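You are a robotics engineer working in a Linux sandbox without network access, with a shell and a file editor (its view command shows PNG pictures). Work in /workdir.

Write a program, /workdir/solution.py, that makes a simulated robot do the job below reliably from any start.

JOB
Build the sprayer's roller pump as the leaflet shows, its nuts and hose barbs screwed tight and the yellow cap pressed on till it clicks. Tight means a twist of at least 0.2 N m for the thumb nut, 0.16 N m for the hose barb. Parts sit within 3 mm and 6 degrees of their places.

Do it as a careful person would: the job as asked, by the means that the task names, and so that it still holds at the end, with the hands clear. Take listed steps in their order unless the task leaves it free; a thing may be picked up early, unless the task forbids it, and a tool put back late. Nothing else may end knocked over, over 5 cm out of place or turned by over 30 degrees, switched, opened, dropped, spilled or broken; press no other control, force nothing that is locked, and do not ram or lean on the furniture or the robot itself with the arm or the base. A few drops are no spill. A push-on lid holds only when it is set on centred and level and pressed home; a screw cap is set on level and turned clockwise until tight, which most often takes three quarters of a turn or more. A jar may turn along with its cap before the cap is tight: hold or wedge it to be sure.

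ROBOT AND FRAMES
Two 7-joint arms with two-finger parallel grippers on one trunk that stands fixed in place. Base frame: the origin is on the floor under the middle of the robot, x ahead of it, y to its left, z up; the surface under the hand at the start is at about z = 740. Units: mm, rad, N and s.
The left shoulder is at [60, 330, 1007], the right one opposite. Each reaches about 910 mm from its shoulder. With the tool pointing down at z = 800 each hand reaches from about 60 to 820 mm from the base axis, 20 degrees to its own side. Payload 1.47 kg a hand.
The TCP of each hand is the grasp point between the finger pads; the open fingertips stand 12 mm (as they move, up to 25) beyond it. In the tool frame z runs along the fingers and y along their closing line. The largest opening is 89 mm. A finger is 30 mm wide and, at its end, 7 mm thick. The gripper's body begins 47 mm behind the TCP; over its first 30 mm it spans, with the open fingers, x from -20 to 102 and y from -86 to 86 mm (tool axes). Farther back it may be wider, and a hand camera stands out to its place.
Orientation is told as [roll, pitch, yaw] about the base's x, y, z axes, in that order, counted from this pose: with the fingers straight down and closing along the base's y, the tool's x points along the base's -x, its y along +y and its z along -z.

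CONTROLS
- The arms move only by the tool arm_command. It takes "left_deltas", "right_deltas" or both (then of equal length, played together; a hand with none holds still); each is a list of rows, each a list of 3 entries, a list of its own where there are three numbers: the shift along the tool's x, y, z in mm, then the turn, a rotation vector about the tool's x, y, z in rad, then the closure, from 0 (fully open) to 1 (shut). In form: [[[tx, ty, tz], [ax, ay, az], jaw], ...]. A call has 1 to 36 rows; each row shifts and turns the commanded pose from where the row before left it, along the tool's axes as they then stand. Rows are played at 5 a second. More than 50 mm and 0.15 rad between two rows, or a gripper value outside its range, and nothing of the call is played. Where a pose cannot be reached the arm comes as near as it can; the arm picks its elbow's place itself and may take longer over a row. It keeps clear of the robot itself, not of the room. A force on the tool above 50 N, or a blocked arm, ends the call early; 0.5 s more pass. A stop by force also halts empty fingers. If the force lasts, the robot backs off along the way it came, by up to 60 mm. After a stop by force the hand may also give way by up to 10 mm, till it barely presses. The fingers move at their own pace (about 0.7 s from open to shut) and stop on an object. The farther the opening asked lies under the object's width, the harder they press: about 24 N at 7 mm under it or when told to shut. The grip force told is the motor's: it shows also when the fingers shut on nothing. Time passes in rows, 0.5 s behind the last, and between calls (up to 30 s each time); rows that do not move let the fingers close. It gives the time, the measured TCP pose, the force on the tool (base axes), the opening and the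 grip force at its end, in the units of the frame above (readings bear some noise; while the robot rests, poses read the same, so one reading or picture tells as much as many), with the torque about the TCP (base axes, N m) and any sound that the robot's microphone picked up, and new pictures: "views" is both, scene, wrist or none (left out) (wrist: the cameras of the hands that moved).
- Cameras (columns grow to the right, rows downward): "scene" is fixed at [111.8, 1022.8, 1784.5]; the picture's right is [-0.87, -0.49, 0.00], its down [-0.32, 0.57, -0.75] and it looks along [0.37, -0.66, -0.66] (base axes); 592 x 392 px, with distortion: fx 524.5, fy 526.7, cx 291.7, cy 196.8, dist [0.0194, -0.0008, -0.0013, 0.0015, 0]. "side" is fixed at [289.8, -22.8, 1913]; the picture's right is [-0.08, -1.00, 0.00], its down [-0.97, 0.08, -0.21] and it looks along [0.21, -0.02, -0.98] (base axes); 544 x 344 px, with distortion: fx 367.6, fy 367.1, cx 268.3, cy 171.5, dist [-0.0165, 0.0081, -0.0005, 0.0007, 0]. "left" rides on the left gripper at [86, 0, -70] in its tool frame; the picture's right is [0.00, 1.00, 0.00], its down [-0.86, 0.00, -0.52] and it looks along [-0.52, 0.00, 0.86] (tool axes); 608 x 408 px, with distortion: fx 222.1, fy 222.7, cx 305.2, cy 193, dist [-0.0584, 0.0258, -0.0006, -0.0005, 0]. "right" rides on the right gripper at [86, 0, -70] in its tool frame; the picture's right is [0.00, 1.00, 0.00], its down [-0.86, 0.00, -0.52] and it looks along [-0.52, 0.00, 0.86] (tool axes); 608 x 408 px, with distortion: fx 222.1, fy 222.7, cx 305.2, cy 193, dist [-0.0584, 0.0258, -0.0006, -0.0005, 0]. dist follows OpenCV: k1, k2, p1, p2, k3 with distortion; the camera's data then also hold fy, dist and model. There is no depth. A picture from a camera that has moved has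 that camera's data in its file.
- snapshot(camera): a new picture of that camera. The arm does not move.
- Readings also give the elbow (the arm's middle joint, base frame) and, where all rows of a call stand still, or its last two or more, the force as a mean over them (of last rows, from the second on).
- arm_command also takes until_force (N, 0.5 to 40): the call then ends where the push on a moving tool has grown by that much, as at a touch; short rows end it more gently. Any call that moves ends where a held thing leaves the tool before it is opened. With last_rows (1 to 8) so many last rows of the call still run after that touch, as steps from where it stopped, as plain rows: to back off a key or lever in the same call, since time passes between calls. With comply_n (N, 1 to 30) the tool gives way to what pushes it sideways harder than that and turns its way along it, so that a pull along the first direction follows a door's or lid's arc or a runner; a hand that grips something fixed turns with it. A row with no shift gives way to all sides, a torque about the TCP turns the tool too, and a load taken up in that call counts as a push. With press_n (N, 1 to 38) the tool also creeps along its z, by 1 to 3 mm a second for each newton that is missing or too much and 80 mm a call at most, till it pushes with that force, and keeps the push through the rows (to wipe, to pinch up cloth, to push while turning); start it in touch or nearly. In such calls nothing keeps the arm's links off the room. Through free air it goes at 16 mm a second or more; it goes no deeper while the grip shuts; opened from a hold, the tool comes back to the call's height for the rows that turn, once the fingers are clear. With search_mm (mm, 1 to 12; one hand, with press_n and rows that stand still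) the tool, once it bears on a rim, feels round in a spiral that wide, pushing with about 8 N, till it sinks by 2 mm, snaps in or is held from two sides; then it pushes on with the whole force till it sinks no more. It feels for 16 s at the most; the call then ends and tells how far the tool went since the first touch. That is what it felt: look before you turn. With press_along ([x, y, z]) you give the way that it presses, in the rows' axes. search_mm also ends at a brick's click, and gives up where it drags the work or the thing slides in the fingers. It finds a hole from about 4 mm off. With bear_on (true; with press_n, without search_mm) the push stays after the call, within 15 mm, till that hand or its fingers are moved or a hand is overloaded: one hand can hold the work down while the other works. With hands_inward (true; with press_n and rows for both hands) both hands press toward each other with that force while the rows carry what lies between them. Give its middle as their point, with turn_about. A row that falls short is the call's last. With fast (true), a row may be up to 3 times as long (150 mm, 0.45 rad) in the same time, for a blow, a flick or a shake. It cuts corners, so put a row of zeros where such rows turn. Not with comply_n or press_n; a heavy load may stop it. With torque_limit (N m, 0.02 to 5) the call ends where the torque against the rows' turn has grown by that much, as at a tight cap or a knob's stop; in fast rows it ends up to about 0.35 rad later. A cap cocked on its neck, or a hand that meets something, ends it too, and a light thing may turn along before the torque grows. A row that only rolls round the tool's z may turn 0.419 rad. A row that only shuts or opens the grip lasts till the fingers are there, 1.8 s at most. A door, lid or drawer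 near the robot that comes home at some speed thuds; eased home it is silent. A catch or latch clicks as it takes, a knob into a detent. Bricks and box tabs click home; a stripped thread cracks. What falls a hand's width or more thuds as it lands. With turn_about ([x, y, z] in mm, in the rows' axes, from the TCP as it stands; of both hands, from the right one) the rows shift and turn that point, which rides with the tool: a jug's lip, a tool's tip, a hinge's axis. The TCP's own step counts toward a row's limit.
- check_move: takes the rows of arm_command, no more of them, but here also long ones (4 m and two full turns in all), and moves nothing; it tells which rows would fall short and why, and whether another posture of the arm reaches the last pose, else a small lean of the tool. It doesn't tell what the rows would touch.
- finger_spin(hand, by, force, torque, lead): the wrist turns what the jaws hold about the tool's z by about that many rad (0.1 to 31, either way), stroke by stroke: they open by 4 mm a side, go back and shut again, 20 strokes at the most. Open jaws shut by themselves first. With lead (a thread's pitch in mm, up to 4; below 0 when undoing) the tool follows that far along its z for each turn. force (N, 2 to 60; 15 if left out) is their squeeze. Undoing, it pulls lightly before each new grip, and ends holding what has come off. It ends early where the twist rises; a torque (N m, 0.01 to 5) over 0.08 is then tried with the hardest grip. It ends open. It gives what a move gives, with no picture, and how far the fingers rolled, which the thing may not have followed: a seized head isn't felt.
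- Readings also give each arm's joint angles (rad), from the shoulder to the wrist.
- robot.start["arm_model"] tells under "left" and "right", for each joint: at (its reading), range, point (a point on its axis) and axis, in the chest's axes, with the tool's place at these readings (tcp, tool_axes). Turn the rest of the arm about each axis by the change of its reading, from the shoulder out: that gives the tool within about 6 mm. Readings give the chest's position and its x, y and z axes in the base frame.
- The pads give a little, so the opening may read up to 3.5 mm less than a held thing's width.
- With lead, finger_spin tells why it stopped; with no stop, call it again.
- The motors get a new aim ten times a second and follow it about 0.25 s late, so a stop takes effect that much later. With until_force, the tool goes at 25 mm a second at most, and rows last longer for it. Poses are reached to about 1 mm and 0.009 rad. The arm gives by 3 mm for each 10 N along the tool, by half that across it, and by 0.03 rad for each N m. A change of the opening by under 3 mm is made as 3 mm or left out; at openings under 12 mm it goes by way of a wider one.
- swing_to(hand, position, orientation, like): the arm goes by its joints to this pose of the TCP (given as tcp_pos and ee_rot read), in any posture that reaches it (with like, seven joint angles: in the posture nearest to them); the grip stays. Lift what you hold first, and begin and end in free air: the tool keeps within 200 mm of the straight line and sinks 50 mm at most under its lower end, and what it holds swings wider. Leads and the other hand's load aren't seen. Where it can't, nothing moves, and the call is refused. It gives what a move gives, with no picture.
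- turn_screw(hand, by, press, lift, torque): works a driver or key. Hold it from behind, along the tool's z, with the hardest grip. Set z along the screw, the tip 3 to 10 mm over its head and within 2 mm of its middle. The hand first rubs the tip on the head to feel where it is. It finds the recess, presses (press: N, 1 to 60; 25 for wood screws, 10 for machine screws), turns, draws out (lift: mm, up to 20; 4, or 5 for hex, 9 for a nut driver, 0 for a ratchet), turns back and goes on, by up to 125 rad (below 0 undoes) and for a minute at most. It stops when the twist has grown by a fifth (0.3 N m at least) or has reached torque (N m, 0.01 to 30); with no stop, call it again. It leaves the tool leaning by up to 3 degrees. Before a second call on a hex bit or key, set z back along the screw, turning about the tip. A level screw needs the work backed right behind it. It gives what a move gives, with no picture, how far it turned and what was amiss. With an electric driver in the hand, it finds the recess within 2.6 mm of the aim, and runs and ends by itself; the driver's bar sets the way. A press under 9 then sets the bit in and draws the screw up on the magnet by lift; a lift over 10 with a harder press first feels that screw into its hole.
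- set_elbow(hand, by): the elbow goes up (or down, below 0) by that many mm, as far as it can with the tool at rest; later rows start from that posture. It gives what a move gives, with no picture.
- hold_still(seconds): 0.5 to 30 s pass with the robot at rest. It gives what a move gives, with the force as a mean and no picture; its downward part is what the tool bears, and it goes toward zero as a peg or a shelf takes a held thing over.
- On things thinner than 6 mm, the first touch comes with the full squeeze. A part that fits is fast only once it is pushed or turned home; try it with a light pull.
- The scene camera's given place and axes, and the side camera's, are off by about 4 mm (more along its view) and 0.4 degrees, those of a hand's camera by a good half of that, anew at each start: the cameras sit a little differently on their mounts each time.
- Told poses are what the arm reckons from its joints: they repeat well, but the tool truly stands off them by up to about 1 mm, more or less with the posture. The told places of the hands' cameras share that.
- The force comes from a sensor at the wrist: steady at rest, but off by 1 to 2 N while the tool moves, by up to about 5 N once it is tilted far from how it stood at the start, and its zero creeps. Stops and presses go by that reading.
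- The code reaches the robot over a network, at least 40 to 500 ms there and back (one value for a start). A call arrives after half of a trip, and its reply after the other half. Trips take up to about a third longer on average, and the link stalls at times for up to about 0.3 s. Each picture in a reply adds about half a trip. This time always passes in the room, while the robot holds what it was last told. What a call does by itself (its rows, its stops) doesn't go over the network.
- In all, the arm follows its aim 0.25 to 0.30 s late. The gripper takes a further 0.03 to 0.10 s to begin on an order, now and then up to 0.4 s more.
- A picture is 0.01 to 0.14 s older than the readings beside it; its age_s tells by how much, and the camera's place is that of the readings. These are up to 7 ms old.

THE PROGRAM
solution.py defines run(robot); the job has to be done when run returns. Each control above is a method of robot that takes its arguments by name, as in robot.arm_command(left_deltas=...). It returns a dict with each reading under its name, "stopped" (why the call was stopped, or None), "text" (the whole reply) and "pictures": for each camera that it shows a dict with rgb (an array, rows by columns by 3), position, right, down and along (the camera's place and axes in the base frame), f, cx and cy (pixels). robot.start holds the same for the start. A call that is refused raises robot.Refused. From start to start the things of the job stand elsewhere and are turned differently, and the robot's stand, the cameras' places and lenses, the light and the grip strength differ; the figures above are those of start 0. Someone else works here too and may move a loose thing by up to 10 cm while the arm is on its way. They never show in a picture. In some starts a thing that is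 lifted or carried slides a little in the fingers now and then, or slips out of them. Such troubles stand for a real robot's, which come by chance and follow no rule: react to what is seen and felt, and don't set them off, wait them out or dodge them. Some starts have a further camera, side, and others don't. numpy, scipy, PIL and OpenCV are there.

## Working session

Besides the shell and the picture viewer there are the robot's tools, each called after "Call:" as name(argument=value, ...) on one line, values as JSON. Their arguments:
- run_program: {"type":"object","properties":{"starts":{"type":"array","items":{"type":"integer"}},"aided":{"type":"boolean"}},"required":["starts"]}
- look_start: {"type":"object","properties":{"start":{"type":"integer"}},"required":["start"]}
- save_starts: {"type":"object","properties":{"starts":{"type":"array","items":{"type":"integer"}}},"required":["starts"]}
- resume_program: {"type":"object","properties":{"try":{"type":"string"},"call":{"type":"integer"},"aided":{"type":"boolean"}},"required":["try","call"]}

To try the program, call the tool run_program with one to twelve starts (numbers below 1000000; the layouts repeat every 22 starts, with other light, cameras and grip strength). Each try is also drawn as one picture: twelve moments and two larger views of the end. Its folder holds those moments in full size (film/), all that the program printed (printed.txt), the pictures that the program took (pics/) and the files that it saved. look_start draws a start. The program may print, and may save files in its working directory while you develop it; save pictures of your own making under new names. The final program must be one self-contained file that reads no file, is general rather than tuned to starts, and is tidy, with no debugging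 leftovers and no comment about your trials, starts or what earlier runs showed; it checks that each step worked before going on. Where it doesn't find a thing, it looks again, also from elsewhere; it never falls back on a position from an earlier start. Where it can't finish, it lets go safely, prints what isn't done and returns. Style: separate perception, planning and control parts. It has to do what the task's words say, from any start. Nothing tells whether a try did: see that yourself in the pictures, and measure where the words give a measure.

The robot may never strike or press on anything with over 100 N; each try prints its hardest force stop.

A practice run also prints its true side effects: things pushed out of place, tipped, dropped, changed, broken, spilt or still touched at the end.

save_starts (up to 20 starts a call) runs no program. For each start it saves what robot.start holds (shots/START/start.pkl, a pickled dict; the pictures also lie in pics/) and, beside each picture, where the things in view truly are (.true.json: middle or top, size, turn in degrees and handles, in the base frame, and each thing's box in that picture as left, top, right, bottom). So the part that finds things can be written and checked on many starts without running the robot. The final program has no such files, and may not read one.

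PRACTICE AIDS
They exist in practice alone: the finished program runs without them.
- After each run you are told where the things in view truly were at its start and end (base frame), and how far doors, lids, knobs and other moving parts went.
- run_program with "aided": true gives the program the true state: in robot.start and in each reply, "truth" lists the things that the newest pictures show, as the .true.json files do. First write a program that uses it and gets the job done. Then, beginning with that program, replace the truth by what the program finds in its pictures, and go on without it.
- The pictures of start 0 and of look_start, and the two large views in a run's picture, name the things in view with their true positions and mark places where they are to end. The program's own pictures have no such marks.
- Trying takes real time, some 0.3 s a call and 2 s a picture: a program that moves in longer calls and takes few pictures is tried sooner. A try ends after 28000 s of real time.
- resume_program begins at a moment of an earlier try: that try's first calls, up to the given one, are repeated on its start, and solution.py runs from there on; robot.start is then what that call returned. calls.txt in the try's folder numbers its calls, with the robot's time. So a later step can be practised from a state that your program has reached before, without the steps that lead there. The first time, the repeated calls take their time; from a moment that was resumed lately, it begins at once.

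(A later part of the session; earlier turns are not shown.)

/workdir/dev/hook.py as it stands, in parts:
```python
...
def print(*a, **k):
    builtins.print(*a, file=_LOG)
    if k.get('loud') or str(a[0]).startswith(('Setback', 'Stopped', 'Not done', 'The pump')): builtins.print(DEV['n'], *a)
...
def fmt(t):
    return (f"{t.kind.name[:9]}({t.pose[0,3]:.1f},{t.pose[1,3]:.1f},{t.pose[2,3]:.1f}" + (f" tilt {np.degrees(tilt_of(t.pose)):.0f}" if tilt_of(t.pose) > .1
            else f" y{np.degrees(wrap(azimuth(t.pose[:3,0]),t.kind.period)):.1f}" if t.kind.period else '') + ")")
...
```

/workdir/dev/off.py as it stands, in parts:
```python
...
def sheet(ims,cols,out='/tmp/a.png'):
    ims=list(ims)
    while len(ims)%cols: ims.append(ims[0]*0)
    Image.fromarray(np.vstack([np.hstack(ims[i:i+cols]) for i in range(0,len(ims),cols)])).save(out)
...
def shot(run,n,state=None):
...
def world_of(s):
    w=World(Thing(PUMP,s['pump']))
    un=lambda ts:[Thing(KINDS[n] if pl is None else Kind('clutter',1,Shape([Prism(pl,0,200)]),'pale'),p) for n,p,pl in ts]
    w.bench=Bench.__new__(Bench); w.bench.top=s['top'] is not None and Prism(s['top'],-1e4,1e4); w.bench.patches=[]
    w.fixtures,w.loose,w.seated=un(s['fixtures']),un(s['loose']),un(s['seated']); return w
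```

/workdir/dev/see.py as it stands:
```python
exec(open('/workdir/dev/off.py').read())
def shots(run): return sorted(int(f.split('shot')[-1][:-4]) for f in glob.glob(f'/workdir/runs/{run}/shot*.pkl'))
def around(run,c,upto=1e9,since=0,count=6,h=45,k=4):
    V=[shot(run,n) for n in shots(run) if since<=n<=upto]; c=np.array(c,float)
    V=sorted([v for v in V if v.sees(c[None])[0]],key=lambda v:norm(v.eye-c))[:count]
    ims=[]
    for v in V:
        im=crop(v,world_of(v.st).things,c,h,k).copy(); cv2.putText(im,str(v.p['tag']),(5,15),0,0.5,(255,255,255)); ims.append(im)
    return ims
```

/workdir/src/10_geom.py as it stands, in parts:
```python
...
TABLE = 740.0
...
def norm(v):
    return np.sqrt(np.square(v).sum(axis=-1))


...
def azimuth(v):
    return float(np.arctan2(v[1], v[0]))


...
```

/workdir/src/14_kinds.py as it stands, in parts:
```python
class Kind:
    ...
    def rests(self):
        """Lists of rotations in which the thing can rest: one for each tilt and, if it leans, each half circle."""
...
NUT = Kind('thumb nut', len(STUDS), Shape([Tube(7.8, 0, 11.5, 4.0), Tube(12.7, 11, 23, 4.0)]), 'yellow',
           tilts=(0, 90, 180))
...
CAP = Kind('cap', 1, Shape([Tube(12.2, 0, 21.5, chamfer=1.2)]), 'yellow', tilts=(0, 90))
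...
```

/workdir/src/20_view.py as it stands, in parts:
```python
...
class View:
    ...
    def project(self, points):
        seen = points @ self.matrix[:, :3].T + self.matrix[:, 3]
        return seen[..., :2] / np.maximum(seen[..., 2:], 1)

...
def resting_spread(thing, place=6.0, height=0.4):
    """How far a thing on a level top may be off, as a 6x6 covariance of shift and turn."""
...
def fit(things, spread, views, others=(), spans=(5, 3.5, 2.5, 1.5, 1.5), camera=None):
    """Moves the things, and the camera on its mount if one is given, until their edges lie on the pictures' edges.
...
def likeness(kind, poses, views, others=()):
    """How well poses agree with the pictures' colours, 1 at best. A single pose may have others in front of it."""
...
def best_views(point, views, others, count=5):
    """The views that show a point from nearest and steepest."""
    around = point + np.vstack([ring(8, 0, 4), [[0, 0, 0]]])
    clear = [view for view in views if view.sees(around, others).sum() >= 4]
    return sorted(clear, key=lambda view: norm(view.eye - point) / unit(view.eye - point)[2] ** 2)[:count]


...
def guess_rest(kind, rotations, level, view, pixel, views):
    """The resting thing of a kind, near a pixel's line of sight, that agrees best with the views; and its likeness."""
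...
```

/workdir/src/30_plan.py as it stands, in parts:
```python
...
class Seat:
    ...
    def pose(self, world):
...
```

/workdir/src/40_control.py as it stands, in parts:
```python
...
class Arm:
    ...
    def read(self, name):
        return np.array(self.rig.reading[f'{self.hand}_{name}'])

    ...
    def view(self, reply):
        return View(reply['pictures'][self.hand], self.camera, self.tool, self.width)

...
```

```bash
cd /workdir && grep -n "# map\|== state\|# plan\|Setback" runs/025_start26/log.txt | sed -n '25,80p' | cut -c1-520
```

```text
335:   # plan left thumb nut(405.6,-285.8,741.0) lean 0 face -60 open 39/25 cost 1.2 -> 0
406:== state 349 next thumb nut 8
407:   # plan right thumb nut(591.5,-454.2,740.0) lean 0 face -15 open 39/25 cost 0.7 -> 1
416:Setback: the fingers missed the thumb nut.
418:== state 358 next thumb nut 8
443:   # map ['pump body(650.1,-0.5,740.3 y-0.1)', 'rotor(650.3,-1.0,753.0 y0.8)', 'roller(673.8,22.5,770.9)', 'roller(650.1,32.1,770.9)', 'roller(626.4,22.5,770.9)', 'roller(616.9,-1.3,770.9)', 'roller(625.9,-26.0,770.9)', 'roller(650.7,-34.6,770.9)', 'roller(674.2,-23.5,770.9)', 'roller(683.4,-0.9,771.0)', 'end plate(650.9,-1.0,815.8 y-0.1)', 'thumb nut(691.2,40.4,823.8)', 'leaflet(828.0,-39.9,740.0 tilt 90)', 'rack(610.0,-259.6,740.5 y-0.3)', 'block(600.1,214.3,740.0 y0.0)', 'clutter(0.0,0.0,740.0)', 'cap(520.8,
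444:== state 401 next thumb nut 8
445:   # plan right thumb nut(666.0,-449.8,740.5) lean 0 face -15 open 39/25 cost 0.8 -> 1
456:Setback: the right arm did not get there: stopped (right hand): the held thing left the tool; the commanded pose is now the measured one.
458:== state 412 next thumb nut 8
482:   # map ['pump body(650.1,-0.5,740.3 y-0.1)', 'rotor(650.3,-1.0,753.0 y0.8)', 'roller(673.8,22.5,770.9)', 'roller(650.1,32.1,770.9)', 'roller(626.4,22.5,770.9)', 'roller(616.9,-1.3,770.9)', 'roller(625.9,-26.0,770.9)', 'roller(650.7,-34.6,770.9)', 'roller(674.2,-23.5,770.9)', 'roller(683.4,-0.9,771.0)', 'end plate(650.9,-1.0,815.8 y-0.1)', 'thumb nut(691.2,40.4,823.8)', 'leaflet(823.0,-39.9,740.0 tilt 90)', 'rack(609.5,-260.7,740.1 y-0.2)', 'block(599.7,214.8,740.2 y-0.0)', 'clutter(0.0,0.0,740.0)', 'clutter(0
483:== state 454 next thumb nut 8
484:   # plan right thumb nut(761.8,-429.9,740.2) lean 0 face -15 open 39/25 cost 1.2 -> 1
557:== state 523 next thumb nut 7
558:   # plan left thumb nut(773.6,38.0,740.2) lean 42 face -75 open 39/25 cost 10.1 -> [499.33  56.16 770.58]
574:== state 538 next thumb nut 7
575:   # plan left thumb nut(495.0,39.9,740.0) lean 0 face -60 open 39/25 cost 0.8 -> 2
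644:== state 603 next thumb nut 6
668:   # map ['pump body(650.0,-0.8,739.8 y-0.1)', 'rotor(650.2,-1.3,752.4 y0.8)', 'roller(673.6,22.2,770.4)', 'roller(649.9,31.8,770.3)', 'roller(626.2,22.2,770.3)', 'roller(616.8,-1.6,770.4)', 'roller(625.7,-26.3,770.4)', 'roller(650.5,-34.9,770.3)', 'roller(674.0,-23.8,770.4)', 'roller(683.2,-1.2,770.4)', 'end plate(650.7,-1.2,815.2 y0.0)', 'thumb nut(691.0,40.2,823.3)', 'thumb nut(609.0,40.3,823.3)', 'thumb nut(608.9,-41.8,823.3)', 'leaflet(823.0,-39.9,740.0 tilt 90)', 'rack(609.5,-260.4,739.9 y-0.3)', 'block(6
669:== state 646 next thumb nut 6
691:   # map ['pump body(650.0,-0.8,739.8 y-0.1)', 'rotor(650.2,-1.3,752.4 y0.8)', 'roller(673.6,22.2,770.4)', 'roller(649.9,31.8,770.3)', 'roller(626.2,22.2,770.3)', 'roller(616.8,-1.6,770.4)', 'roller(625.7,-26.3,770.4)', 'roller(650.5,-34.9,770.3)', 'roller(674.0,-23.8,770.4)', 'roller(683.2,-1.2,770.4)', 'end plate(650.7,-1.2,815.2 y0.0)', 'thumb nut(691.0,40.2,823.3)', 'thumb nut(609.0,40.3,823.3)', 'thumb nut(608.9,-41.8,823.3)', 'leaflet(823.0,-39.9,740.0 tilt 90)', 'rack(610.1,-259.6,739.8 y-0.2)', 'block(5
692:== state 687 next thumb nut 6
714:   # map ['pump body(650.0,-0.8,739.8 y-0.1)', 'rotor(650.2,-1.3,752.4 y0.8)', 'roller(673.6,22.2,770.4)', 'roller(649.9,31.8,770.3)', 'roller(626.2,22.2,770.3)', 'roller(616.8,-1.6,770.4)', 'roller(625.7,-26.3,770.4)', 'roller(650.5,-34.9,770.3)', 'roller(674.0,-23.8,770.4)', 'roller(683.2,-1.2,770.4)', 'end plate(650.7,-1.2,815.2 y0.0)', 'thumb nut(691.0,40.2,823.3)', 'thumb nut(609.0,40.3,823.3)', 'thumb nut(608.9,-41.8,823.3)', 'leaflet(823.0,-39.9,740.0 tilt 90)', 'rack(609.8,-260.7,741.2 y-0.1)', 'block(6
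715:== state 728 next thumb nut 6
737:   # map ['pump body(650.0,-0.8,739.8 y-0.1)', 'rotor(650.2,-1.3,752.4 y0.8)', 'roller(673.6,22.2,770.4)', 'roller(649.9,31.8,770.3)', 'roller(626.2,22.2,770.3)', 'roller(616.8,-1.6,770.4)', 'roller(625.7,-26.3,770.4)', 'roller(650.5,-34.9,770.3)', 'roller(674.0,-23.8,770.4)', 'roller(683.2,-1.2,770.4)', 'end plate(650.7,-1.2,815.2 y0.0)', 'thumb nut(691.0,40.2,823.3)', 'thumb nut(609.0,40.3,823.3)', 'thumb nut(608.9,-41.8,823.3)', 'leaflet(823.0,-39.9,740.0 tilt 90)', 'rack(609.8,-260.1,739.9 y-0.3)', 'block(5
738:== state 769 next thumb nut 6
761:   # map ['pump body(650.0,-0.8,739.8 y-0.1)', 'rotor(650.2,-1.3,752.4 y0.8)', 'roller(673.6,22.2,770.4)', 'roller(649.9,31.8,770.3)', 'roller(626.2,22.2,770.3)', 'roller(616.8,-1.6,770.4)', 'roller(625.7,-26.3,770.4)', 'roller(650.5,-34.9,770.3)', 'roller(674.0,-23.8,770.4)', 'roller(683.2,-1.2,770.4)', 'end plate(650.7,-1.2,815.2 y0.0)', 'thumb nut(691.0,40.2,823.3)', 'thumb nut(609.0,40.3,823.3)', 'thumb nut(608.9,-41.8,823.3)', 'leaflet(828.0,-39.9,740.0 tilt 90)', 'rack(609.8,-259.8,740.0 y-0.2)', 'block(6
762:== state 811 next thumb nut 6
784:   # map ['pump body(650.0,-0.8,739.8 y-0.1)', 'rotor(650.2,-1.3,752.4 y0.8)', 'roller(673.6,22.2,770.4)', 'roller(649.9,31.8,770.3)', 'roller(626.2,22.2,770.3)', 'roller(616.8,-1.6,770.4)', 'roller(625.7,-26.3,770.4)', 'roller(650.5,-34.9,770.3)', 'roller(674.0,-23.8,770.4)', 'roller(683.2,-1.2,770.4)', 'end plate(650.7,-1.2,815.2 y0.0)', 'thumb nut(691.0,40.2,823.3)', 'thumb nut(609.0,40.3,823.3)', 'thumb nut(608.9,-41.8,823.3)', 'leaflet(823.0,-39.9,740.0 tilt 90)', 'rack(609.6,-260.7,739.9 y-0.2)', 'block(5
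785:== state 852 next thumb nut 6
808:   # map ['pump body(650.0,-0.8,739.8 y-0.1)', 'rotor(650.2,-1.3,752.4 y0.8)', 'roller(673.6,22.2,770.4)', 'roller(649.9,31.8,770.3)', 'roller(626.2,22.2,770.3)', 'roller(616.8,-1.6,770.4)', 'roller(625.7,-26.3,770.4)', 'roller(650.5,-34.9,770.3)', 'roller(674.0,-23.8,770.4)', 'roller(683.2,-1.2,770.4)', 'end plate(650.7,-1.2,815.2 y0.0)', 'thumb nut(691.0,40.2,823.3)', 'thumb nut(609.0,40.3,823.3)', 'thumb nut(608.9,-41.8,823.3)', 'leaflet(823.0,-39.9,740.0 tilt 90)', 'rack(609.9,-260.0,739.7 y-0.2)', 'block(6
809:== state 894 next thumb nut 6
831:   # map ['pump body(650.0,-0.8,739.8 y-0.1)', 'rotor(650.2,-1.3,752.4 y0.8)', 'roller(673.6,22.2,770.4)', 'roller(649.9,31.8,770.3)', 'roller(626.2,22.2,770.3)', 'roller(616.8,-1.6,770.4)', 'roller(625.7,-26.3,770.4)', 'roller(650.5,-34.9,770.3)', 'roller(674.0,-23.8,770.4)', 'roller(683.2,-1.2,770.4)', 'end plate(650.7,-1.2,815.2 y0.0)', 'thumb nut(691.0,40.2,823.3)', 'thumb nut(609.0,40.3,823.3)', 'thumb nut(608.9,-41.8,823.3)', 'leaflet(823.0,-39.9,740.0 tilt 90)', 'rack(610.0,-259.7,739.6 y-0.3)', 'block(5
832:== state 935 next thumb nut 6
854:   # map ['pump body(650.0,-0.8,739.8 y-0.1)', 'rotor(650.2,-1.3,752.4 y0.8)', 'roller(673.6,22.2,770.4)', 'roller(649.9,31.8,770.3)', 'roller(626.2,22.2,770.3)', 'roller(616.8,-1.6,770.4)', 'roller(625.7,-26.3,770.4)', 'roller(650.5,-34.9,770.3)', 'roller(674.0,-23.8,770.4)', 'roller(683.2,-1.2,770.4)', 'end plate(650.7,-1.2,815.2 y0.0)', 'thumb nut(691.0,40.2,823.3)', 'thumb nut(609.0,40.3,823.3)', 'thumb nut(608.9,-41.8,823.3)', 'leaflet(823.0,-39.8,740.0 tilt 90)', 'rack(609.5,-260.3,740.4 y-0.1)', 'block(5
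855:== state 976 next thumb nut 6
877:   # map ['pump body(650.0,-0.8,739.8 y-0.1)', 'rotor(650.2,-1.3,752.4 y0.8)', 'roller(673.6,22.2,770.4)', 'roller(649.9,31.8,770.3)', 'roller(626.2,22.2,770.3)', 'roller(616.8,-1.6,770.4)', 'roller(625.7,-26.3,770.4)', 'roller(650.5,-34.9,770.3)', 'roller(674.0,-23.8,770.4)', 'roller(683.2,-1.2,770.4)', 'end plate(650.7,-1.2,815.2 y0.0)', 'thumb nut(691.0,40.2,823.3)', 'thumb nut(609.0,40.3,823.3)', 'thumb nut(608.9,-41.8,823.3)', 'leaflet(823.0,-39.9,740.0 tilt 90)', 'rack(609.8,-260.4,739.8 y-0.3)', 'block(5
878:== state 1017 next thumb nut 6
900:   # map ['pump body(650.0,-0.8,739.8 y-0.1)', 'rotor(650.2,-1.3,752.4 y0.8)', 'roller(673.6,22.2,770.4)', 'roller(649.9,31.8,770.3)', 'roller(626.2,22.2,770.3)', 'roller(616.8,-1.6,770.4)', 'roller(625.7,-26.3,770.4)', 'roller(650.5,-34.9,770.3)', 'roller(674.0,-23.8,770.4)', 'roller(683.2,-1.2,770.4)', 'end plate(650.7,-1.2,815.2 y0.0)', 'thumb nut(691.0,40.2,823.3)', 'thumb nut(609.0,40.3,823.3)', 'thumb nut(608.9,-41.8,823.3)', 'leaflet(828.0,-39.9,740.0 tilt 90)', 'rack(610.1,-259.8,740.3 y-0.3)', 'block(6
901:== state 1058 next thumb nut 6
924:   # map ['pump body(650.0,-0.8,739.8 y-0.1)', 'rotor(650.2,-1.3,752.4 y0.8)', 'roller(673.6,22.2,770.4)', 'roller(649.9,31.8,770.3)', 'roller(626.2,22.2,770.3)', 'roller(616.8,-1.6,770.4)', 'roller(625.7,-26.3,770.4)', 'roller(650.5,-34.9,770.3)', 'roller(674.0,-23.8,770.4)', 'roller(683.2,-1.2,770.4)', 'end plate(650.7,-1.2,815.2 y0.0)', 'thumb nut(691.0,40.2,823.3)', 'thumb nut(609.0,40.3,823.3)', 'thumb nut(608.9,-41.8,823.3)', 'leaflet(823.0,-39.9,740.0 tilt 90)', 'rack(609.6,-260.6,740.2 y-0.1)', 'block(6
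925:== state 1100 next thumb nut 6
947:   # map ['pump body(650.0,-0.8,739.8 y-0.1)', 'rotor(650.2,-1.3,752.4 y0.8)', 'roller(673.6,22.2,770.4)', 'roller(649.9,31.8,770.3)', 'roller(626.2,22.2,770.3)', 'roller(616.8,-1.6,770.4)', 'roller(625.7,-26.3,770.4)', 'roller(650.5,-34.9,770.3)', 'roller(674.0,-23.8,770.4)', 'roller(683.2,-1.2,770.4)', 'end plate(650.7,-1.2,815.2 y0.0)', 'thumb nut(691.0,40.2,823.3)', 'thumb nut(609.0,40.3,823.3)', 'thumb nut(608.9,-41.8,823.3)', 'leaflet(823.0,-39.9,740.0 tilt 90)', 'rack(610.0,-260.1,740.1 y-0.3)', 'block(6
948:== state 1141 next thumb nut 6
970:   # map ['pump body(650.0,-0.8,739.8 y-0.1)', 'rotor(650.2,-1.3,752.4 y0.8)', 'roller(673.6,22.2,770.4)', 'roller(649.9,31.8,770.3)', 'roller(626.2,22.2,770.3)', 'roller(616.8,-1.6,770.4)', 'roller(625.7,-26.3,770.4)', 'roller(650.5,-34.9,770.3)', 'roller(674.0,-23.8,770.4)', 'roller(683.2,-1.2,770.4)', 'end plate(650.7,-1.2,815.2 y0.0)', 'thumb nut(691.0,40.2,823.3)', 'thumb nut(609.0,40.3,823.3)', 'thumb nut(608.9,-41.8,823.3)', 'leaflet(823.0,-39.9,740.0 tilt 90)', 'rack(610.2,-260.0,740.7 y-0.2)', 'block(6
971:== state 1182 next thumb nut 6
993:   # map ['pump body(650.0,-0.8,739.8 y-0.1)', 'rotor(650.2,-1.3,752.4 y0.8)', 'roller(673.6,22.2,770.4)', 'roller(649.9,31.8,770.3)', 'roller(626.2,22.2,770.3)', 'roller(616.8,-1.6,770.4)', 'roller(625.7,-26.3,770.4)', 'roller(650.5,-34.9,770.3)', 'roller(674.0,-23.8,770.4)', 'roller(683.2,-1.2,770.4)', 'end plate(650.7,-1.2,815.2 y0.0)', 'thumb nut(691.0,40.2,823.3)', 'thumb nut(609.0,40.3,823.3)', 'thumb nut(608.9,-41.8,823.3)', 'leaflet(823.0,-39.9,740.0 tilt 90)', 'rack(609.3,-260.5,740.2 y-0.1)', 'block(5
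994:== state 1223 next thumb nut 6
1016:   # map ['pump body(650.0,-0.8,739.8 y-0.1)', 'rotor(650.2,-1.3,752.4 y0.8)', 'roller(673.6,22.2,770.4)', 'roller(649.9,31.8,770.3)', 'roller(626.2,22.2,770.3)', 'roller(616.8,-1.6,770.4)', 'roller(625.7,-26.3,770.4)', 'roller(650.5,-34.9,770.3)', 'roller(674.0,-23.8,770.4)', 'roller(683.2,-1.2,770.4)', 'end plate(650.7,-1.2,815.2 y0.0)', 'thumb nut(691.0,40.2,823.3)', 'thumb nut(609.0,40.3,823.3)', 'thumb nut(608.9,-41.8,823.3)', 'leaflet(823.0,-39.9,740.0 tilt 90)', 'rack(609.9,-260.0,740.5 y-0.3)', 'block(
```

```bash
cd /workdir && grep -n "== state\|# plan\|Setback\|# A \|TRUE" runs/025_start28/log.txt | awk -F: '$1>490' | cut -c1-220; sed -n '505,518p;705,724p' runs/025_start28/log.txt | cut -c1-260
```

```text
497:   # TRUE NEW 459 end plate [601.0, 199.0, 827.0] 0
504:== state 463 next thumb nut 9
505:   # plan left thumb nut(689.4,-10.2,740.6) lean 0 face -30 open 39/25 cost 1.3 -> 0
510:   # A 468 thumb nut(689.4,-10.6,740.6) 0.79 moved [ 0.08 -0.47  0.01] err [-0.56 -0.63  1.08] tilt 0 yaw 96.0
516:Setback: the left arm did not get there: stopped in row 3 (left hand): the held thing left the tool; the commanded pose is now the measured one.
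519:== state 475 next thumb nut 9
543:== state 517 next thumb nut 9
544:   # plan right thumb nut(595.0,-214.3,739.5) lean 0 face 15 open 39/25 cost 0.9 -> 2
548:   # A 521 thumb nut(594.8,-215.1,739.6) 0.83 moved [-0.17 -0.75  0.05]
615:== state 585 next thumb nut 8
616:   # plan right thumb nut(655.9,-144.9,740.2) lean 0 face 15 open 39/25 cost 5.2 -> [424.99 -65.01 777.  ]
620:   # A 589 thumb nut(656.3,-145.6,740.2) 0.85 moved [ 0.45 -0.75 -0.01]
631:== state 599 next thumb nut 8
632:   # plan left thumb nut(425.0,-65.0,740.0) lean 0 face -45 open 39/25 cost 0.8 -> 0
637:   # A 604 thumb nut(425.9,-65.3,740.0) 0.72 moved [ 0.87 -0.34 -0.03]
705:== state 669 next thumb nut 7
706:   # plan right thumb nut(748.6,-97.0,740.2) lean 12 face 15 open 39/25 cost 6.2 -> [456.32 106.32 776.45]
710:   # A 673 thumb nut(748.9,-97.6,740.2) 0.77 moved [ 0.37 -0.59  0.01]
717:Setback: the right arm did not get there: stopped (right hand): the held thing left the tool; the commanded pose is now the measured one.
720:Setback: the right arm did not get there: it fell short.
721:== state 681 next thumb nut 7
748:== state 726 next thumb nut 7
749:   # plan left thumb nut(604.8,55.1,740.3) lean 0 face -90 open 39/25 cost 1.7 -> 1
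754:   # A 731 thumb nut(604.6,54.8,740.3) 0.74 moved [-0.15 -0.32  0.01]
822:== state 796 next thumb nut 6
848:Setback: there is no way to fetch the thumb nut.
849:== state 840 next thumb nut 6
874:== state 883 next thumb nut 6
875:   # plan right thumb nut(717.5,27.8,740.4) lean 12 face 30 open 39/25 cost 5.7 -> [422.4  175.5  776.45]
879:   # A 887 thumb nut(717.5,27.6,740.4) 0.53 moved [ 0.   -0.21 -0.04]
884:Setback: the fingers missed the thumb nut.
886:== state 892 next thumb nut 6
889:   # TRUE NEW 895 thumb nut [718.0, 27.0, 751.0] 180
911:== state 934 next thumb nut 6
934:== state 975 next thumb nut 6
957:== state 1016 next thumb nut 6
958:   # plan left thumb nut(717.9,28.0,740.6) lean 12 face -30 open 39/25 cost 5.9 -> [421.32 -61.32 776.45]
963:   # A 1021 thumb nut(717.7,27.6,740.5) 0.52 moved [-0.14 -0.35 -0.04] err [-0.27  0.65  1.03] tilt 180 yaw -170.0
968:Setback: the fingers missed the thumb nut.
970:== state 1026 next thumb nut 6
994:== state 1068 next thumb nut 6
1017:== state 1109 next thumb nut 6
1018:   # plan right thumb nut(717.4,27.8,740.5) lean 12 face -0 open 39/25 cost 6.0 -> [420.5  177.4  776.45]
1022:   # A 1113 thumb nut(718.2,27.9,740.4) 0.53 moved [ 0.77  0.14 -0.05]
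1027:Setback: the fingers missed the thumb nut.
1029:== state 1118 next thumb nut 6
1053:== state 1160 next thumb nut 6
1054:   # plan left thumb nut(718.2,28.3,740.5) lean 12 face -0 open 39/25 cost 6.1 -> [419.98 178.66 776.45]
1058:   # A 1164 thumb nut(717.9,27.6,740.5) 0.54 moved [-0.26 -0.7  -0.02]
1063:Setback: the fingers missed the thumb nut.
1065:== state 1169 next thumb nut 6
1089:== state 1211 next thumb nut 6
1090:   # plan left thumb nut(719.2,28.1,740.4) lean 12 face -60 open 39/25 cost 6.1 -> [422.41 184.5  776.45]
1094:   # A 1215 thumb nut(718.5,27.7,740.3) 0.49 moved [-0.76 -0.43 -0.04]
1099:Setback: the fingers missed the thumb nut.
1101:== state 1220 next thumb nut 6
1125:== state 1262 next thumb nut 6
   # plan left thumb nut(689.4,-10.2,740.6) lean 0 face -30 open 39/25 cost 1.3 -> 0
464 l arm_c 3  t862 [599.3 199.3 919.4] F [0.4 0.6 0.3] w 19.1 g 0.1 tw -0.00  
465 l swing   t864 [672.   -0.8 920.6] F [0.2 0.7 0. ] w 19.1 g 0.1 tw 0.02  
466 l arm_c 5  t866 [689.3 -10.1 838. ] F [ 0.3  0.7 -0.3] w 19.1 g 0.0 tw 0.01  
467 l arm_c 1  t867 [689.3 -10.1 838.3] F [ 0.1  0.7 -0.1] w 39.4 g 0.1 tw 0.01  
   # A 468 thumb nut(689.4,-10.6,740.6) 0.79 moved [ 0.08 -0.47  0.01] err [-0.56 -0.63  1.08] tilt 0 yaw 96.0
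469 l arm_c 3  t869 [689.3 -10.8 795.8] F [ 0.   0.7 -0.1] w 39.4 g 0.1 tw 0.01  
470 l arm_c 5 {'until_force': 4.0} t871 [689.3 -11.1 778. ] F [0.6 0.2 0.4] w 39.4 g 0.0 tw 0.03  
471 l arm_c 1  t873 [689.4 -11.1 778.2] F [0.4 0.3 0.4] w 25.7 g 27.3 tw 0.03  
472 l arm_c 5  t875 [690.  -11.4 808.5] F [ 0.3  0.4 -0.2] w 25.7 g 28.0 tw 0.01  
473 l arm_c 3  t877 [689.8 -11.9 843.6] F [0.1 0.6 0.3] w 17.6 g 0.0 tw 0.01 {'stopped': 'stopped in row 3 (left hand): the held thing left the tool'} 
Setback: the left arm did not get there: stopped in row 3 (left hand): the held thing left the tool; the commanded pose is now the measured one.
474 l arm_c 1  t878 [689.9 -11.9 843.8] F [0.1 0.6 0.2] w 32.4 g 0.1 tw 0.01  
475 l arm_c 3  t879 [690.2 -12.1 853.7] F [0.4 0.5 0.1] w 32.4 g 0.0 tw 0.01  
== state 669 next thumb nut 7
   # plan right thumb nut(748.6,-97.0,740.2) lean 12 face 15 open 39/25 cost 6.2 -> [456.32 106.32 776.45]
670 l swing   t1291 [ 330.   479.8 1019.7] F [ 0.2  0.6 -0.1] w 0.0 g 22.5 tw 0.04  
671 r swing   t1294 [743.5 -98.3 837.8] F [ 0.8 -0.3  0.3] w 37.1 g 0.1 tw -0.02  
672 r arm_c 1  t1296 [743.4 -98.4 837.5] F [ 0.8 -0.1  0.2] w 40.2 g 0.1 tw -0.03  
   # A 673 thumb nut(748.9,-97.6,740.2) 0.77 moved [ 0.37 -0.59  0.01]
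674 r arm_c 3  t1298 [743.8 -99.2 798.5] F [ 0.9 -0.2  0.4] w 40.2 g 0.2 tw -0.01  
675 r arm_c 6 {'until_force': 4.0} t1300 [743.7 -99.4 777.4] F [ 0.7 -0.3  0.3] w 40.2 g 0.0 tw -0.03  
676 r arm_c 1  t1302 [743.7 -99.3 777.6] F [ 0.8 -0.2  0.4] w 25.4 g 24.9 tw -0.01  
677 r arm_c 5  t1304 [743.4 -99.6 808.1] F [ 0.9 -0.3 -0.3] w 25.4 g 24.6 tw -0.02  
678 r arm_c 4  t1306 [743.6 -99.6 867.6] F [ 0.9 -0.1  0. ] w 25.4 g 24.8 tw -0.01  
679 r swing   t1308 [550.2  79.2 873.2] F [-1.7  4.8  0. ] w 17.6 g 0.0 tw 0.03 {'stopped': 'stopped (right hand): the held thing left the tool', 'heard': 'thud', 'stopped (right hand)': 'the held thing left the tool'} 
Setback: the right arm did not get there: stopped (right hand): the held thing left the tool; the commanded pose is now the measured one.
680 r arm_c 1  t1309 [559.2  69.8 872.1] F [ 0.7 -0.2  0.4] w 32.4 g 0.0 tw -0.02  
681 r arm_c 8  t1312 [567.6  60.  926.6] F [ 0.8 -0.2  0.3] w 32.4 g 0.1 tw -0.02  
Setback: the right arm did not get there: it fell short.
== state 681 next thumb nut 7
682 r swing   t1315 [378.9  99.8 959.6] F [ 0.8 -0.2  0.5] w 32.4 g 0.0 tw -0.02  
683 r arm_c 1  t1316 [379.1  99.8 959.5] F [ 0.7 -0.2  0.3] w 88.5 g 0.1 tw -0.02  
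685 r swing   t1319 [ 379.  -180.5  959.1] F [ 0.5 -0.2  0.3] w 88.5 g 0.1 tw -0.01  
```

```bash
cd /workdir && for f in $(grep -l "left the tool" runs/*/log.txt); do echo "== $f"; grep -B7 "'stopped'.*left the tool" $f | grep -v "^   #" | cut -c1-90 | grep -v "^Setback" | tail -n 22; done | head -120; ls runs | tr '\n' ' '
```

```text
== runs/018_start22/log.txt
528 r arm_c 14 {'press_n': 8.0, 'comply_n': 1.5} t1014 [567.3   0.8 869.4] F [-0.1 -0.3  7
529 r arm_c 2 {'press_n': 8.0, 'search_mm': 4} t1031 [567.4   0.9 867.1] F [-1.3 -1.1  8.8
530 r arm_c 12 {'press_n': 8.0, 'comply_n': 1.5} t1034 [567.3   1.4 867.1] F [0.2 0.  7.4]
531 r arm_c 16 {'press_n': 8.0, 'comply_n': 1.5} t1038 [567.8   1.3 866.9] F [0.3 0.7 7. ]
532 r arm_c 12 {'press_n': 8.0, 'comply_n': 1.5} t1041 [568.    1.7 866.9] F [-0.2 -0.2  8
533 r arm_c 9  t1043 [566.4   1.1 920.4] F [ 0.   0.7 -0.6] w 18.9 g 19.6 tw 0.02  
534 r swing   t1045 [425.3  73.7 860.3] F [ 0.1  0.6 -0.1] w 10.7 g 0.2 tw 0.02 {'stopped'
== runs/025_start26/log.txt
404 r arm_c 1  t685 [ 666.1 -449.7  837.8] F [ 0.2 -0.9  0.3] w 39.2 g 0.1 tw -0.02  
406 r arm_c 3  t687 [ 665.9 -450.4  795.8] F [ 0.  -0.9 -0.2] w 38.7 g 0.1 tw -0.02  
407 r arm_c 5 {'until_force': 4.0} t689 [ 666.8 -450.1  777.1] F [ 0.  -0.7  0.2] w 38.7 g
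408 r arm_c 1  t690 [ 666.8 -450.1  777.2] F [ 0.1 -0.8  0.1] w 25.3 g 28.1 tw -0.02  
409 r arm_c 4  t692 [ 666.8 -449.7  807.2] F [ 0.4 -0.9 -0.7] w 25.3 g 27.9 tw -0.03  
410 r arm_c 6  t694 [ 666.4 -449.3  931.8] F [ 0.1 -0.6 -0.8] w 25.3 g 28.3 tw -0.03  
411 r swing   t696 [ 693.2 -244.1  931.1] F [ 0.9 -2.  -0.4] w 17.6 g 0.0 tw -0.03 {'stopp
== runs/025_start28/log.txt
330 r arm_c 3  t604 [ 642.1 -236.9  816.7] F [0.3 0.  0.9] w 33.5 g 0.0 tw -0.02  
331 r arm_c 6 {'until_force': 4.0} t607 [ 642.2 -236.8  794.8] F [0.5 0.  0.7] w 33.5 g 0.
332 r arm_c 1  t609 [ 642.2 -236.8  794.8] F [ 0.6 -0.1  0.6] w 18.7 g 22.3 tw -0.02  
333 r arm_c 4  t610 [ 642.3 -236.6  825.1] F [0.5 0.1 0.5] w 18.7 g 22.3 tw -0.03  
334 r arm_c 3  t612 [ 642.1 -237.3  860.3] F [0.6 0.  0.4] w 18.7 g 22.5 tw -0.02  
335 r swing   t614 [ 408.5 -135.3  863.6] F [0.6 0.4 0.5] w 10.9 g 0.0 tw -0.02 {'stopped'
--
466 l arm_c 5  t866 [689.3 -10.1 838. ] F [ 0.3  0.7 -0.3] w 19.1 g 0.0 tw 0.01  
467 l arm_c 1  t867 [689.3 -10.1 838.3] F [ 0.1  0.7 -0.1] w 39.4 g 0.1 tw 0.01  
469 l arm_c 3  t869 [689.3 -10.8 795.8] F [ 0.   0.7 -0.1] w 39.4 g 0.1 tw 0.01  
470 l arm_c 5 {'until_force': 4.0} t871 [689.3 -11.1 778. ] F [0.6 0.2 0.4] w 39.4 g 0.0 t
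471 l arm_c 1  t873 [689.4 -11.1 778.2] F [0.4 0.3 0.4] w 25.7 g 27.3 tw 0.03  
472 l arm_c 5  t875 [690.  -11.4 808.5] F [ 0.3  0.4 -0.2] w 25.7 g 28.0 tw 0.01  
473 l arm_c 3  t877 [689.8 -11.9 843.6] F [0.1 0.6 0.3] w 17.6 g 0.0 tw 0.01 {'stopped': '
--
672 r arm_c 1  t1296 [743.4 -98.4 837.5] F [ 0.8 -0.1  0.2] w 40.2 g 0.1 tw -0.03  
674 r arm_c 3  t1298 [743.8 -99.2 798.5] F [ 0.9 -0.2  0.4] w 40.2 g 0.2 tw -0.01  
675 r arm_c 6 {'until_force': 4.0} t1300 [743.7 -99.4 777.4] F [ 0.7 -0.3  0.3] w 40.2 g 0
676 r arm_c 1  t1302 [743.7 -99.3 777.6] F [ 0.8 -0.2  0.4] w 25.4 g 24.9 tw -0.01  
677 r arm_c 5  t1304 [743.4 -99.6 808.1] F [ 0.9 -0.3 -0.3] w 25.4 g 24.6 tw -0.02  
678 r arm_c 4  t1306 [743.6 -99.6 867.6] F [ 0.9 -0.1  0. ] w 25.4 g 24.8 tw -0.01  
679 r swing   t1308 [550.2  79.2 873.2] F [-1.7  4.8  0. ] w 17.6 g 0.0 tw 0.03 {'stopped'
003_start5 004_start0 005_start0 006_start0 006_start10 006_start14 006_start15 006_start19 006_start21 006_start3 006_start5 006_start6 006_start8 007_start14 008_start14 009_start14 010_start14 011_start14 012_start14 013_start14 014_start14 015_start14 016_start1 016_start11 016_start12 016_start13 016_start16 016_start17 016_start18 016_start2 016_start20 016_start4 016_start7 016_start9 017_start14 018_start22 018_start33 019_start33 020_start33 021_start33 022_start33 023_start33 024_start33 025_start23 025_start24 025_start25 025_start26 025_start27 025_start28 
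```

```bash
cd /workdir && cat > /tmp/t1.py <<'E'
exec(open('/workdir/dev/see.py').read())
ims=around('025_start26',(709,-270,752),since=412,upto=700,count=4,h=30,k=5)+around('025_start28',(718,27,751),since=476,upto=900,count=4,h=30,k=5)
sheet(ims,4)
E
python /tmp/t1.py
```

```text
(no output)
```

View /tmp/a.png

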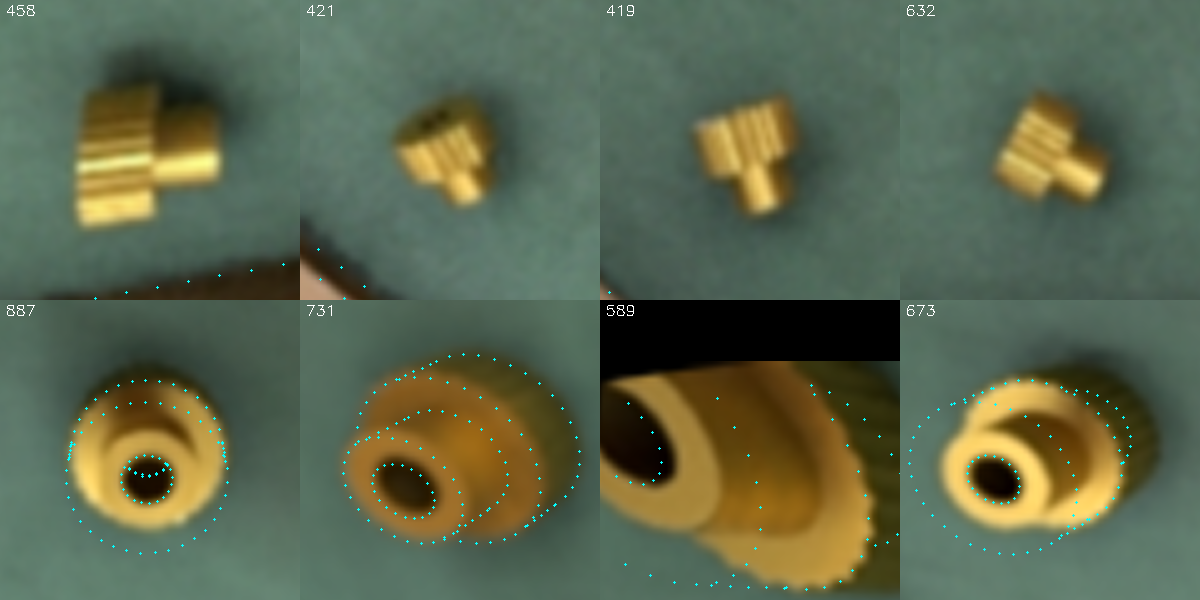

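```bash
cd /workdir && cat > /tmp/t2.py <<'E'
exec(open('/workdir/dev/see.py').read())
NUT.tilts=np.radians((0,66,90,180))
def test(run,c,since,upto,only=None):
    V=[shot(run,n) for n in shots(run) if since<=n<=upto]; c=np.array(c,float); w=world_of(V[-1].st)
    others=[t for t in w.things if norm(t.middle-c)>15]
    close=best_views(c+8*Z,V,others); view=close[0]
    print(run,[(v.p['tag'],int(norm(v.eye-c))) for v in close])
    for kind in (NUT,CAP):
        for rot in kind.rests():
            t,s=guess_rest(kind,rot,TABLE,view,view.project(c),close[:4])
            e=fit([t],resting_spread(t),close,others); l=likeness(kind,t.pose[None],close)[0]
            print('  ',fmt(t),'az %.0f guess %.2f edges %.2f like %.2f sum %.2f'%(np.degrees(azimuth(t.axis)),s,e,l,e+l))
test('025_start26',(709,-270,752),412,454); test('025_start26',(709,-270,752),646,687)
test('025_start28',(718,27,751),840,883); test('025_start28',(718,27,751),934,975); test('025_start28',(718,27,751),887,887); test('025_start28',(718,27,751),1021,1021)
E
python /tmp/t2.py
```

```text
025_start26 [(421, 325), (419, 327), (425, 362), (423, 386), (415, 442)]
   thumb (710.9,-266.3,739.7) az 131 guess 0.34 edges 0.46 like 0.28 sum 0.74
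   thumb (702.7,-280.2,747.4 tilt 67) az 59 guess 0.59 edges 0.73 like 0.55 sum 1.28
   thumb (718.4,-269.8,747.0 tilt 66) az -174 guess 0.57 edges 0.34 like 0.42 sum 0.77
   thumb (716.6,-273.9,752.5 tilt 90) az 162 guess 0.60 edges 0.31 like 0.56 sum 0.86
   thumb (722.0,-270.6,752.7 tilt 91) az 175 guess 0.63 edges 0.40 like 0.31 sum 0.71
   thumb (708.5,-271.5,763.1 tilt 180) az -48 guess 0.56 edges 0.42 like 0.49 sum 0.91
   cap(710.4,-267.4,740.0) az 108 guess 0.84 edges 0.50 like 0.82 sum 1.32
   cap(713.9,-276.1,752.1 tilt 90) az 144 guess 0.75 edges 0.39 like 0.43 sum 0.81
   cap(703.0,-259.1,752.0 tilt 90) az -47 guess 0.73 edges 0.39 like 0.67 sum 1.06
025_start26 [(658, 335), (654, 341), (652, 348), (656, 353), (650, 415)]
   thumb (711.4,-266.2,739.8) az 20 guess 0.33 edges 0.37 like 0.30 sum 0.68
   thumb (703.6,-279.4,746.9 tilt 66) az 61 guess 0.59 edges 0.64 like 0.52 sum 1.17
   thumb (721.6,-269.9,746.8 tilt 67) az 177 guess 0.58 edges 0.44 like 0.30 sum 0.74
   thumb (721.0,-274.4,752.8 tilt 91) az 157 guess 0.62 edges 0.41 like 0.28 sum 0.69
   thumb (718.8,-267.4,752.6 tilt 90) az -175 guess 0.61 edges 0.31 like 0.60 sum 0.91
   thumb (710.7,-267.8,763.0 tilt 180) az 130 guess 0.57 edges 0.40 like 0.53 sum 0.93
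   cap(711.4,-266.9,740.0) az 59 guess 0.84 edges 0.45 like 0.83 sum 1.28
   cap(703.4,-275.9,752.3 tilt 90) az 51 guess 0.78 edges 0.38 like 0.79 sum 1.17
   cap(705.3,-258.0,752.1 tilt 90) az -58 guess 0.77 edges 0.33 like 0.73 sum 1.06
025_start28 [(850, 320), (852, 332), (848, 358), (846, 390), (881, 312)]
   thumb (717.5,27.8,740.4) az -49 guess 0.67 edges 0.57 like 0.69 sum 1.25
   thumb (707.5,16.0,747.0 tilt 66) az 53 guess 0.66 edges 0.34 like 0.51 sum 0.85
   thumb (723.1,44.4,747.3 tilt 66) az -109 guess 0.57 edges 0.33 like 0.32 sum 0.64
   thumb (724.9,20.4,752.8 tilt 91) az 157 guess 0.56 edges 0.30 like 0.36 sum 0.66
   thumb (727.3,30.6,753.0 tilt 91) az -146 guess 0.55 edges 0.32 like 0.21 sum 0.53
   thumb (717.5,27.8,763.3 tilt 180) az 27 guess 0.38 edges 0.82 like 0.36 sum 1.17
   cap(717.4,27.7,739.2) az -72 guess 0.70 edges 0.59 like 0.40 sum 0.99
   cap(706.3,28.9,752.2 tilt 90) az -1 guess 0.76 edges 0.34 like 0.74 sum 1.08
   cap(709.6,31.9,752.2 tilt 90) az -30 guess 0.77 edges 0.40 like 0.74 sum 1.14
025_start28 [(965, 330), (963, 342), (967, 343), (944, 385), (952, 311)]
   thumb (717.8,27.4,739.8) az -26 guess 0.62 edges 0.53 like 0.63 sum 1.16
   thumb (726.1,13.7,747.1 tilt 66) az 120 guess 0.53 edges 0.37 like 0.28 sum 0.65
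   thumb (718.1,43.7,747.1 tilt 66) az -89 guess 0.68 edges 0.36 like 0.57 sum 0.93
   thumb (710.4,20.9,752.7 tilt 90) az 47 guess 0.53 edges 0.36 like 0.21 sum 0.57
   thumb (712.8,43.2,752.3 tilt 90) az -72 guess 0.61 edges 0.40 like 0.28 sum 0.68
   thumb (717.8,27.5,762.4 tilt 180) az 116 guess 0.39 edges 0.78 like 0.35 sum 1.13
   cap(717.8,30.5,739.9) az 82 guess 0.80 edges 0.48 like 0.78 sum 1.26
   cap(726.0,26.0,752.0 tilt 90) az 166 guess 0.75 edges 0.44 like 0.74 sum 1.18
   cap(729.1,31.6,752.2 tilt 90) az -166 guess 0.75 edges 0.37 like 0.73 sum 1.10
025_start28 [(887, 186)]
   thumb (720.5,28.9,739.9) az 77 guess 0.67 edges 0.49 like 0.50 sum 0.99
   thumb (733.0,25.2,747.2 tilt 66) az 165 guess 0.62 edges 0.35 like 0.18 sum 0.53
   thumb (732.5,30.9,747.1 tilt 66) az -169 guess 0.71 edges 0.42 like 0.21 sum 0.63
   thumb (731.1,24.1,752.6 tilt 90) az 165 guess 0.61 edges 0.36 like -0.06 sum 0.30
   thumb (729.5,39.9,752.7 tilt 90) az -134 guess 0.72 edges 0.32 like 0.69 sum 1.01
   thumb (714.1,26.0,763.1 tilt 180) az 43 guess 0.53 edges 0.44 like 0.24 sum 0.69
   cap(719.6,28.9,740.0) az 4 guess 0.68 edges 0.67 like 0.36 sum 1.02
   cap(716.2,21.1,752.2 tilt 90) az 76 guess 0.69 edges 0.43 like -0.12 sum 0.31
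   cap(724.1,33.7,752.3 tilt 90) az -136 guess 0.69 edges 0.43 like 0.52 sum 0.94
025_start28 [(1021, 184)]
   thumb (717.6,27.7,740.0) az -18 guess 0.60 edges 0.51 like 0.55 sum 1.06
   thumb (730.9,20.2,747.1 tilt 66) az 151 guess 0.69 edges 0.37 like 0.23 sum 0.60
   thumb (733.0,26.8,747.2 tilt 66) az -180 guess 0.67 edges 0.33 like 0.22 sum 0.55
   thumb (732.0,19.1,752.7 tilt 90) az 149 guess 0.71 edges 0.28 like 0.64 sum 0.92
   thumb (736.7,33.5,752.7 tilt 90) az -159 guess 0.71 edges 0.23 like 0.28 sum 0.51
   thumb (714.1,29.2,763.1 tilt 180) az -53 guess 0.44 edges 0.41 like 0.31 sum 0.73
   cap(720.0,26.3,740.0) az -32 guess 0.66 edges 0.60 like 0.25 sum 0.85
   cap(708.8,24.8,752.2 tilt 90) az 17 guess 0.68 edges 0.33 like 0.68 sum 1.02
   cap(717.3,35.2,752.2 tilt 90) az -86 guess 0.66 edges 0.48 like 0.06 sum 0.54
```

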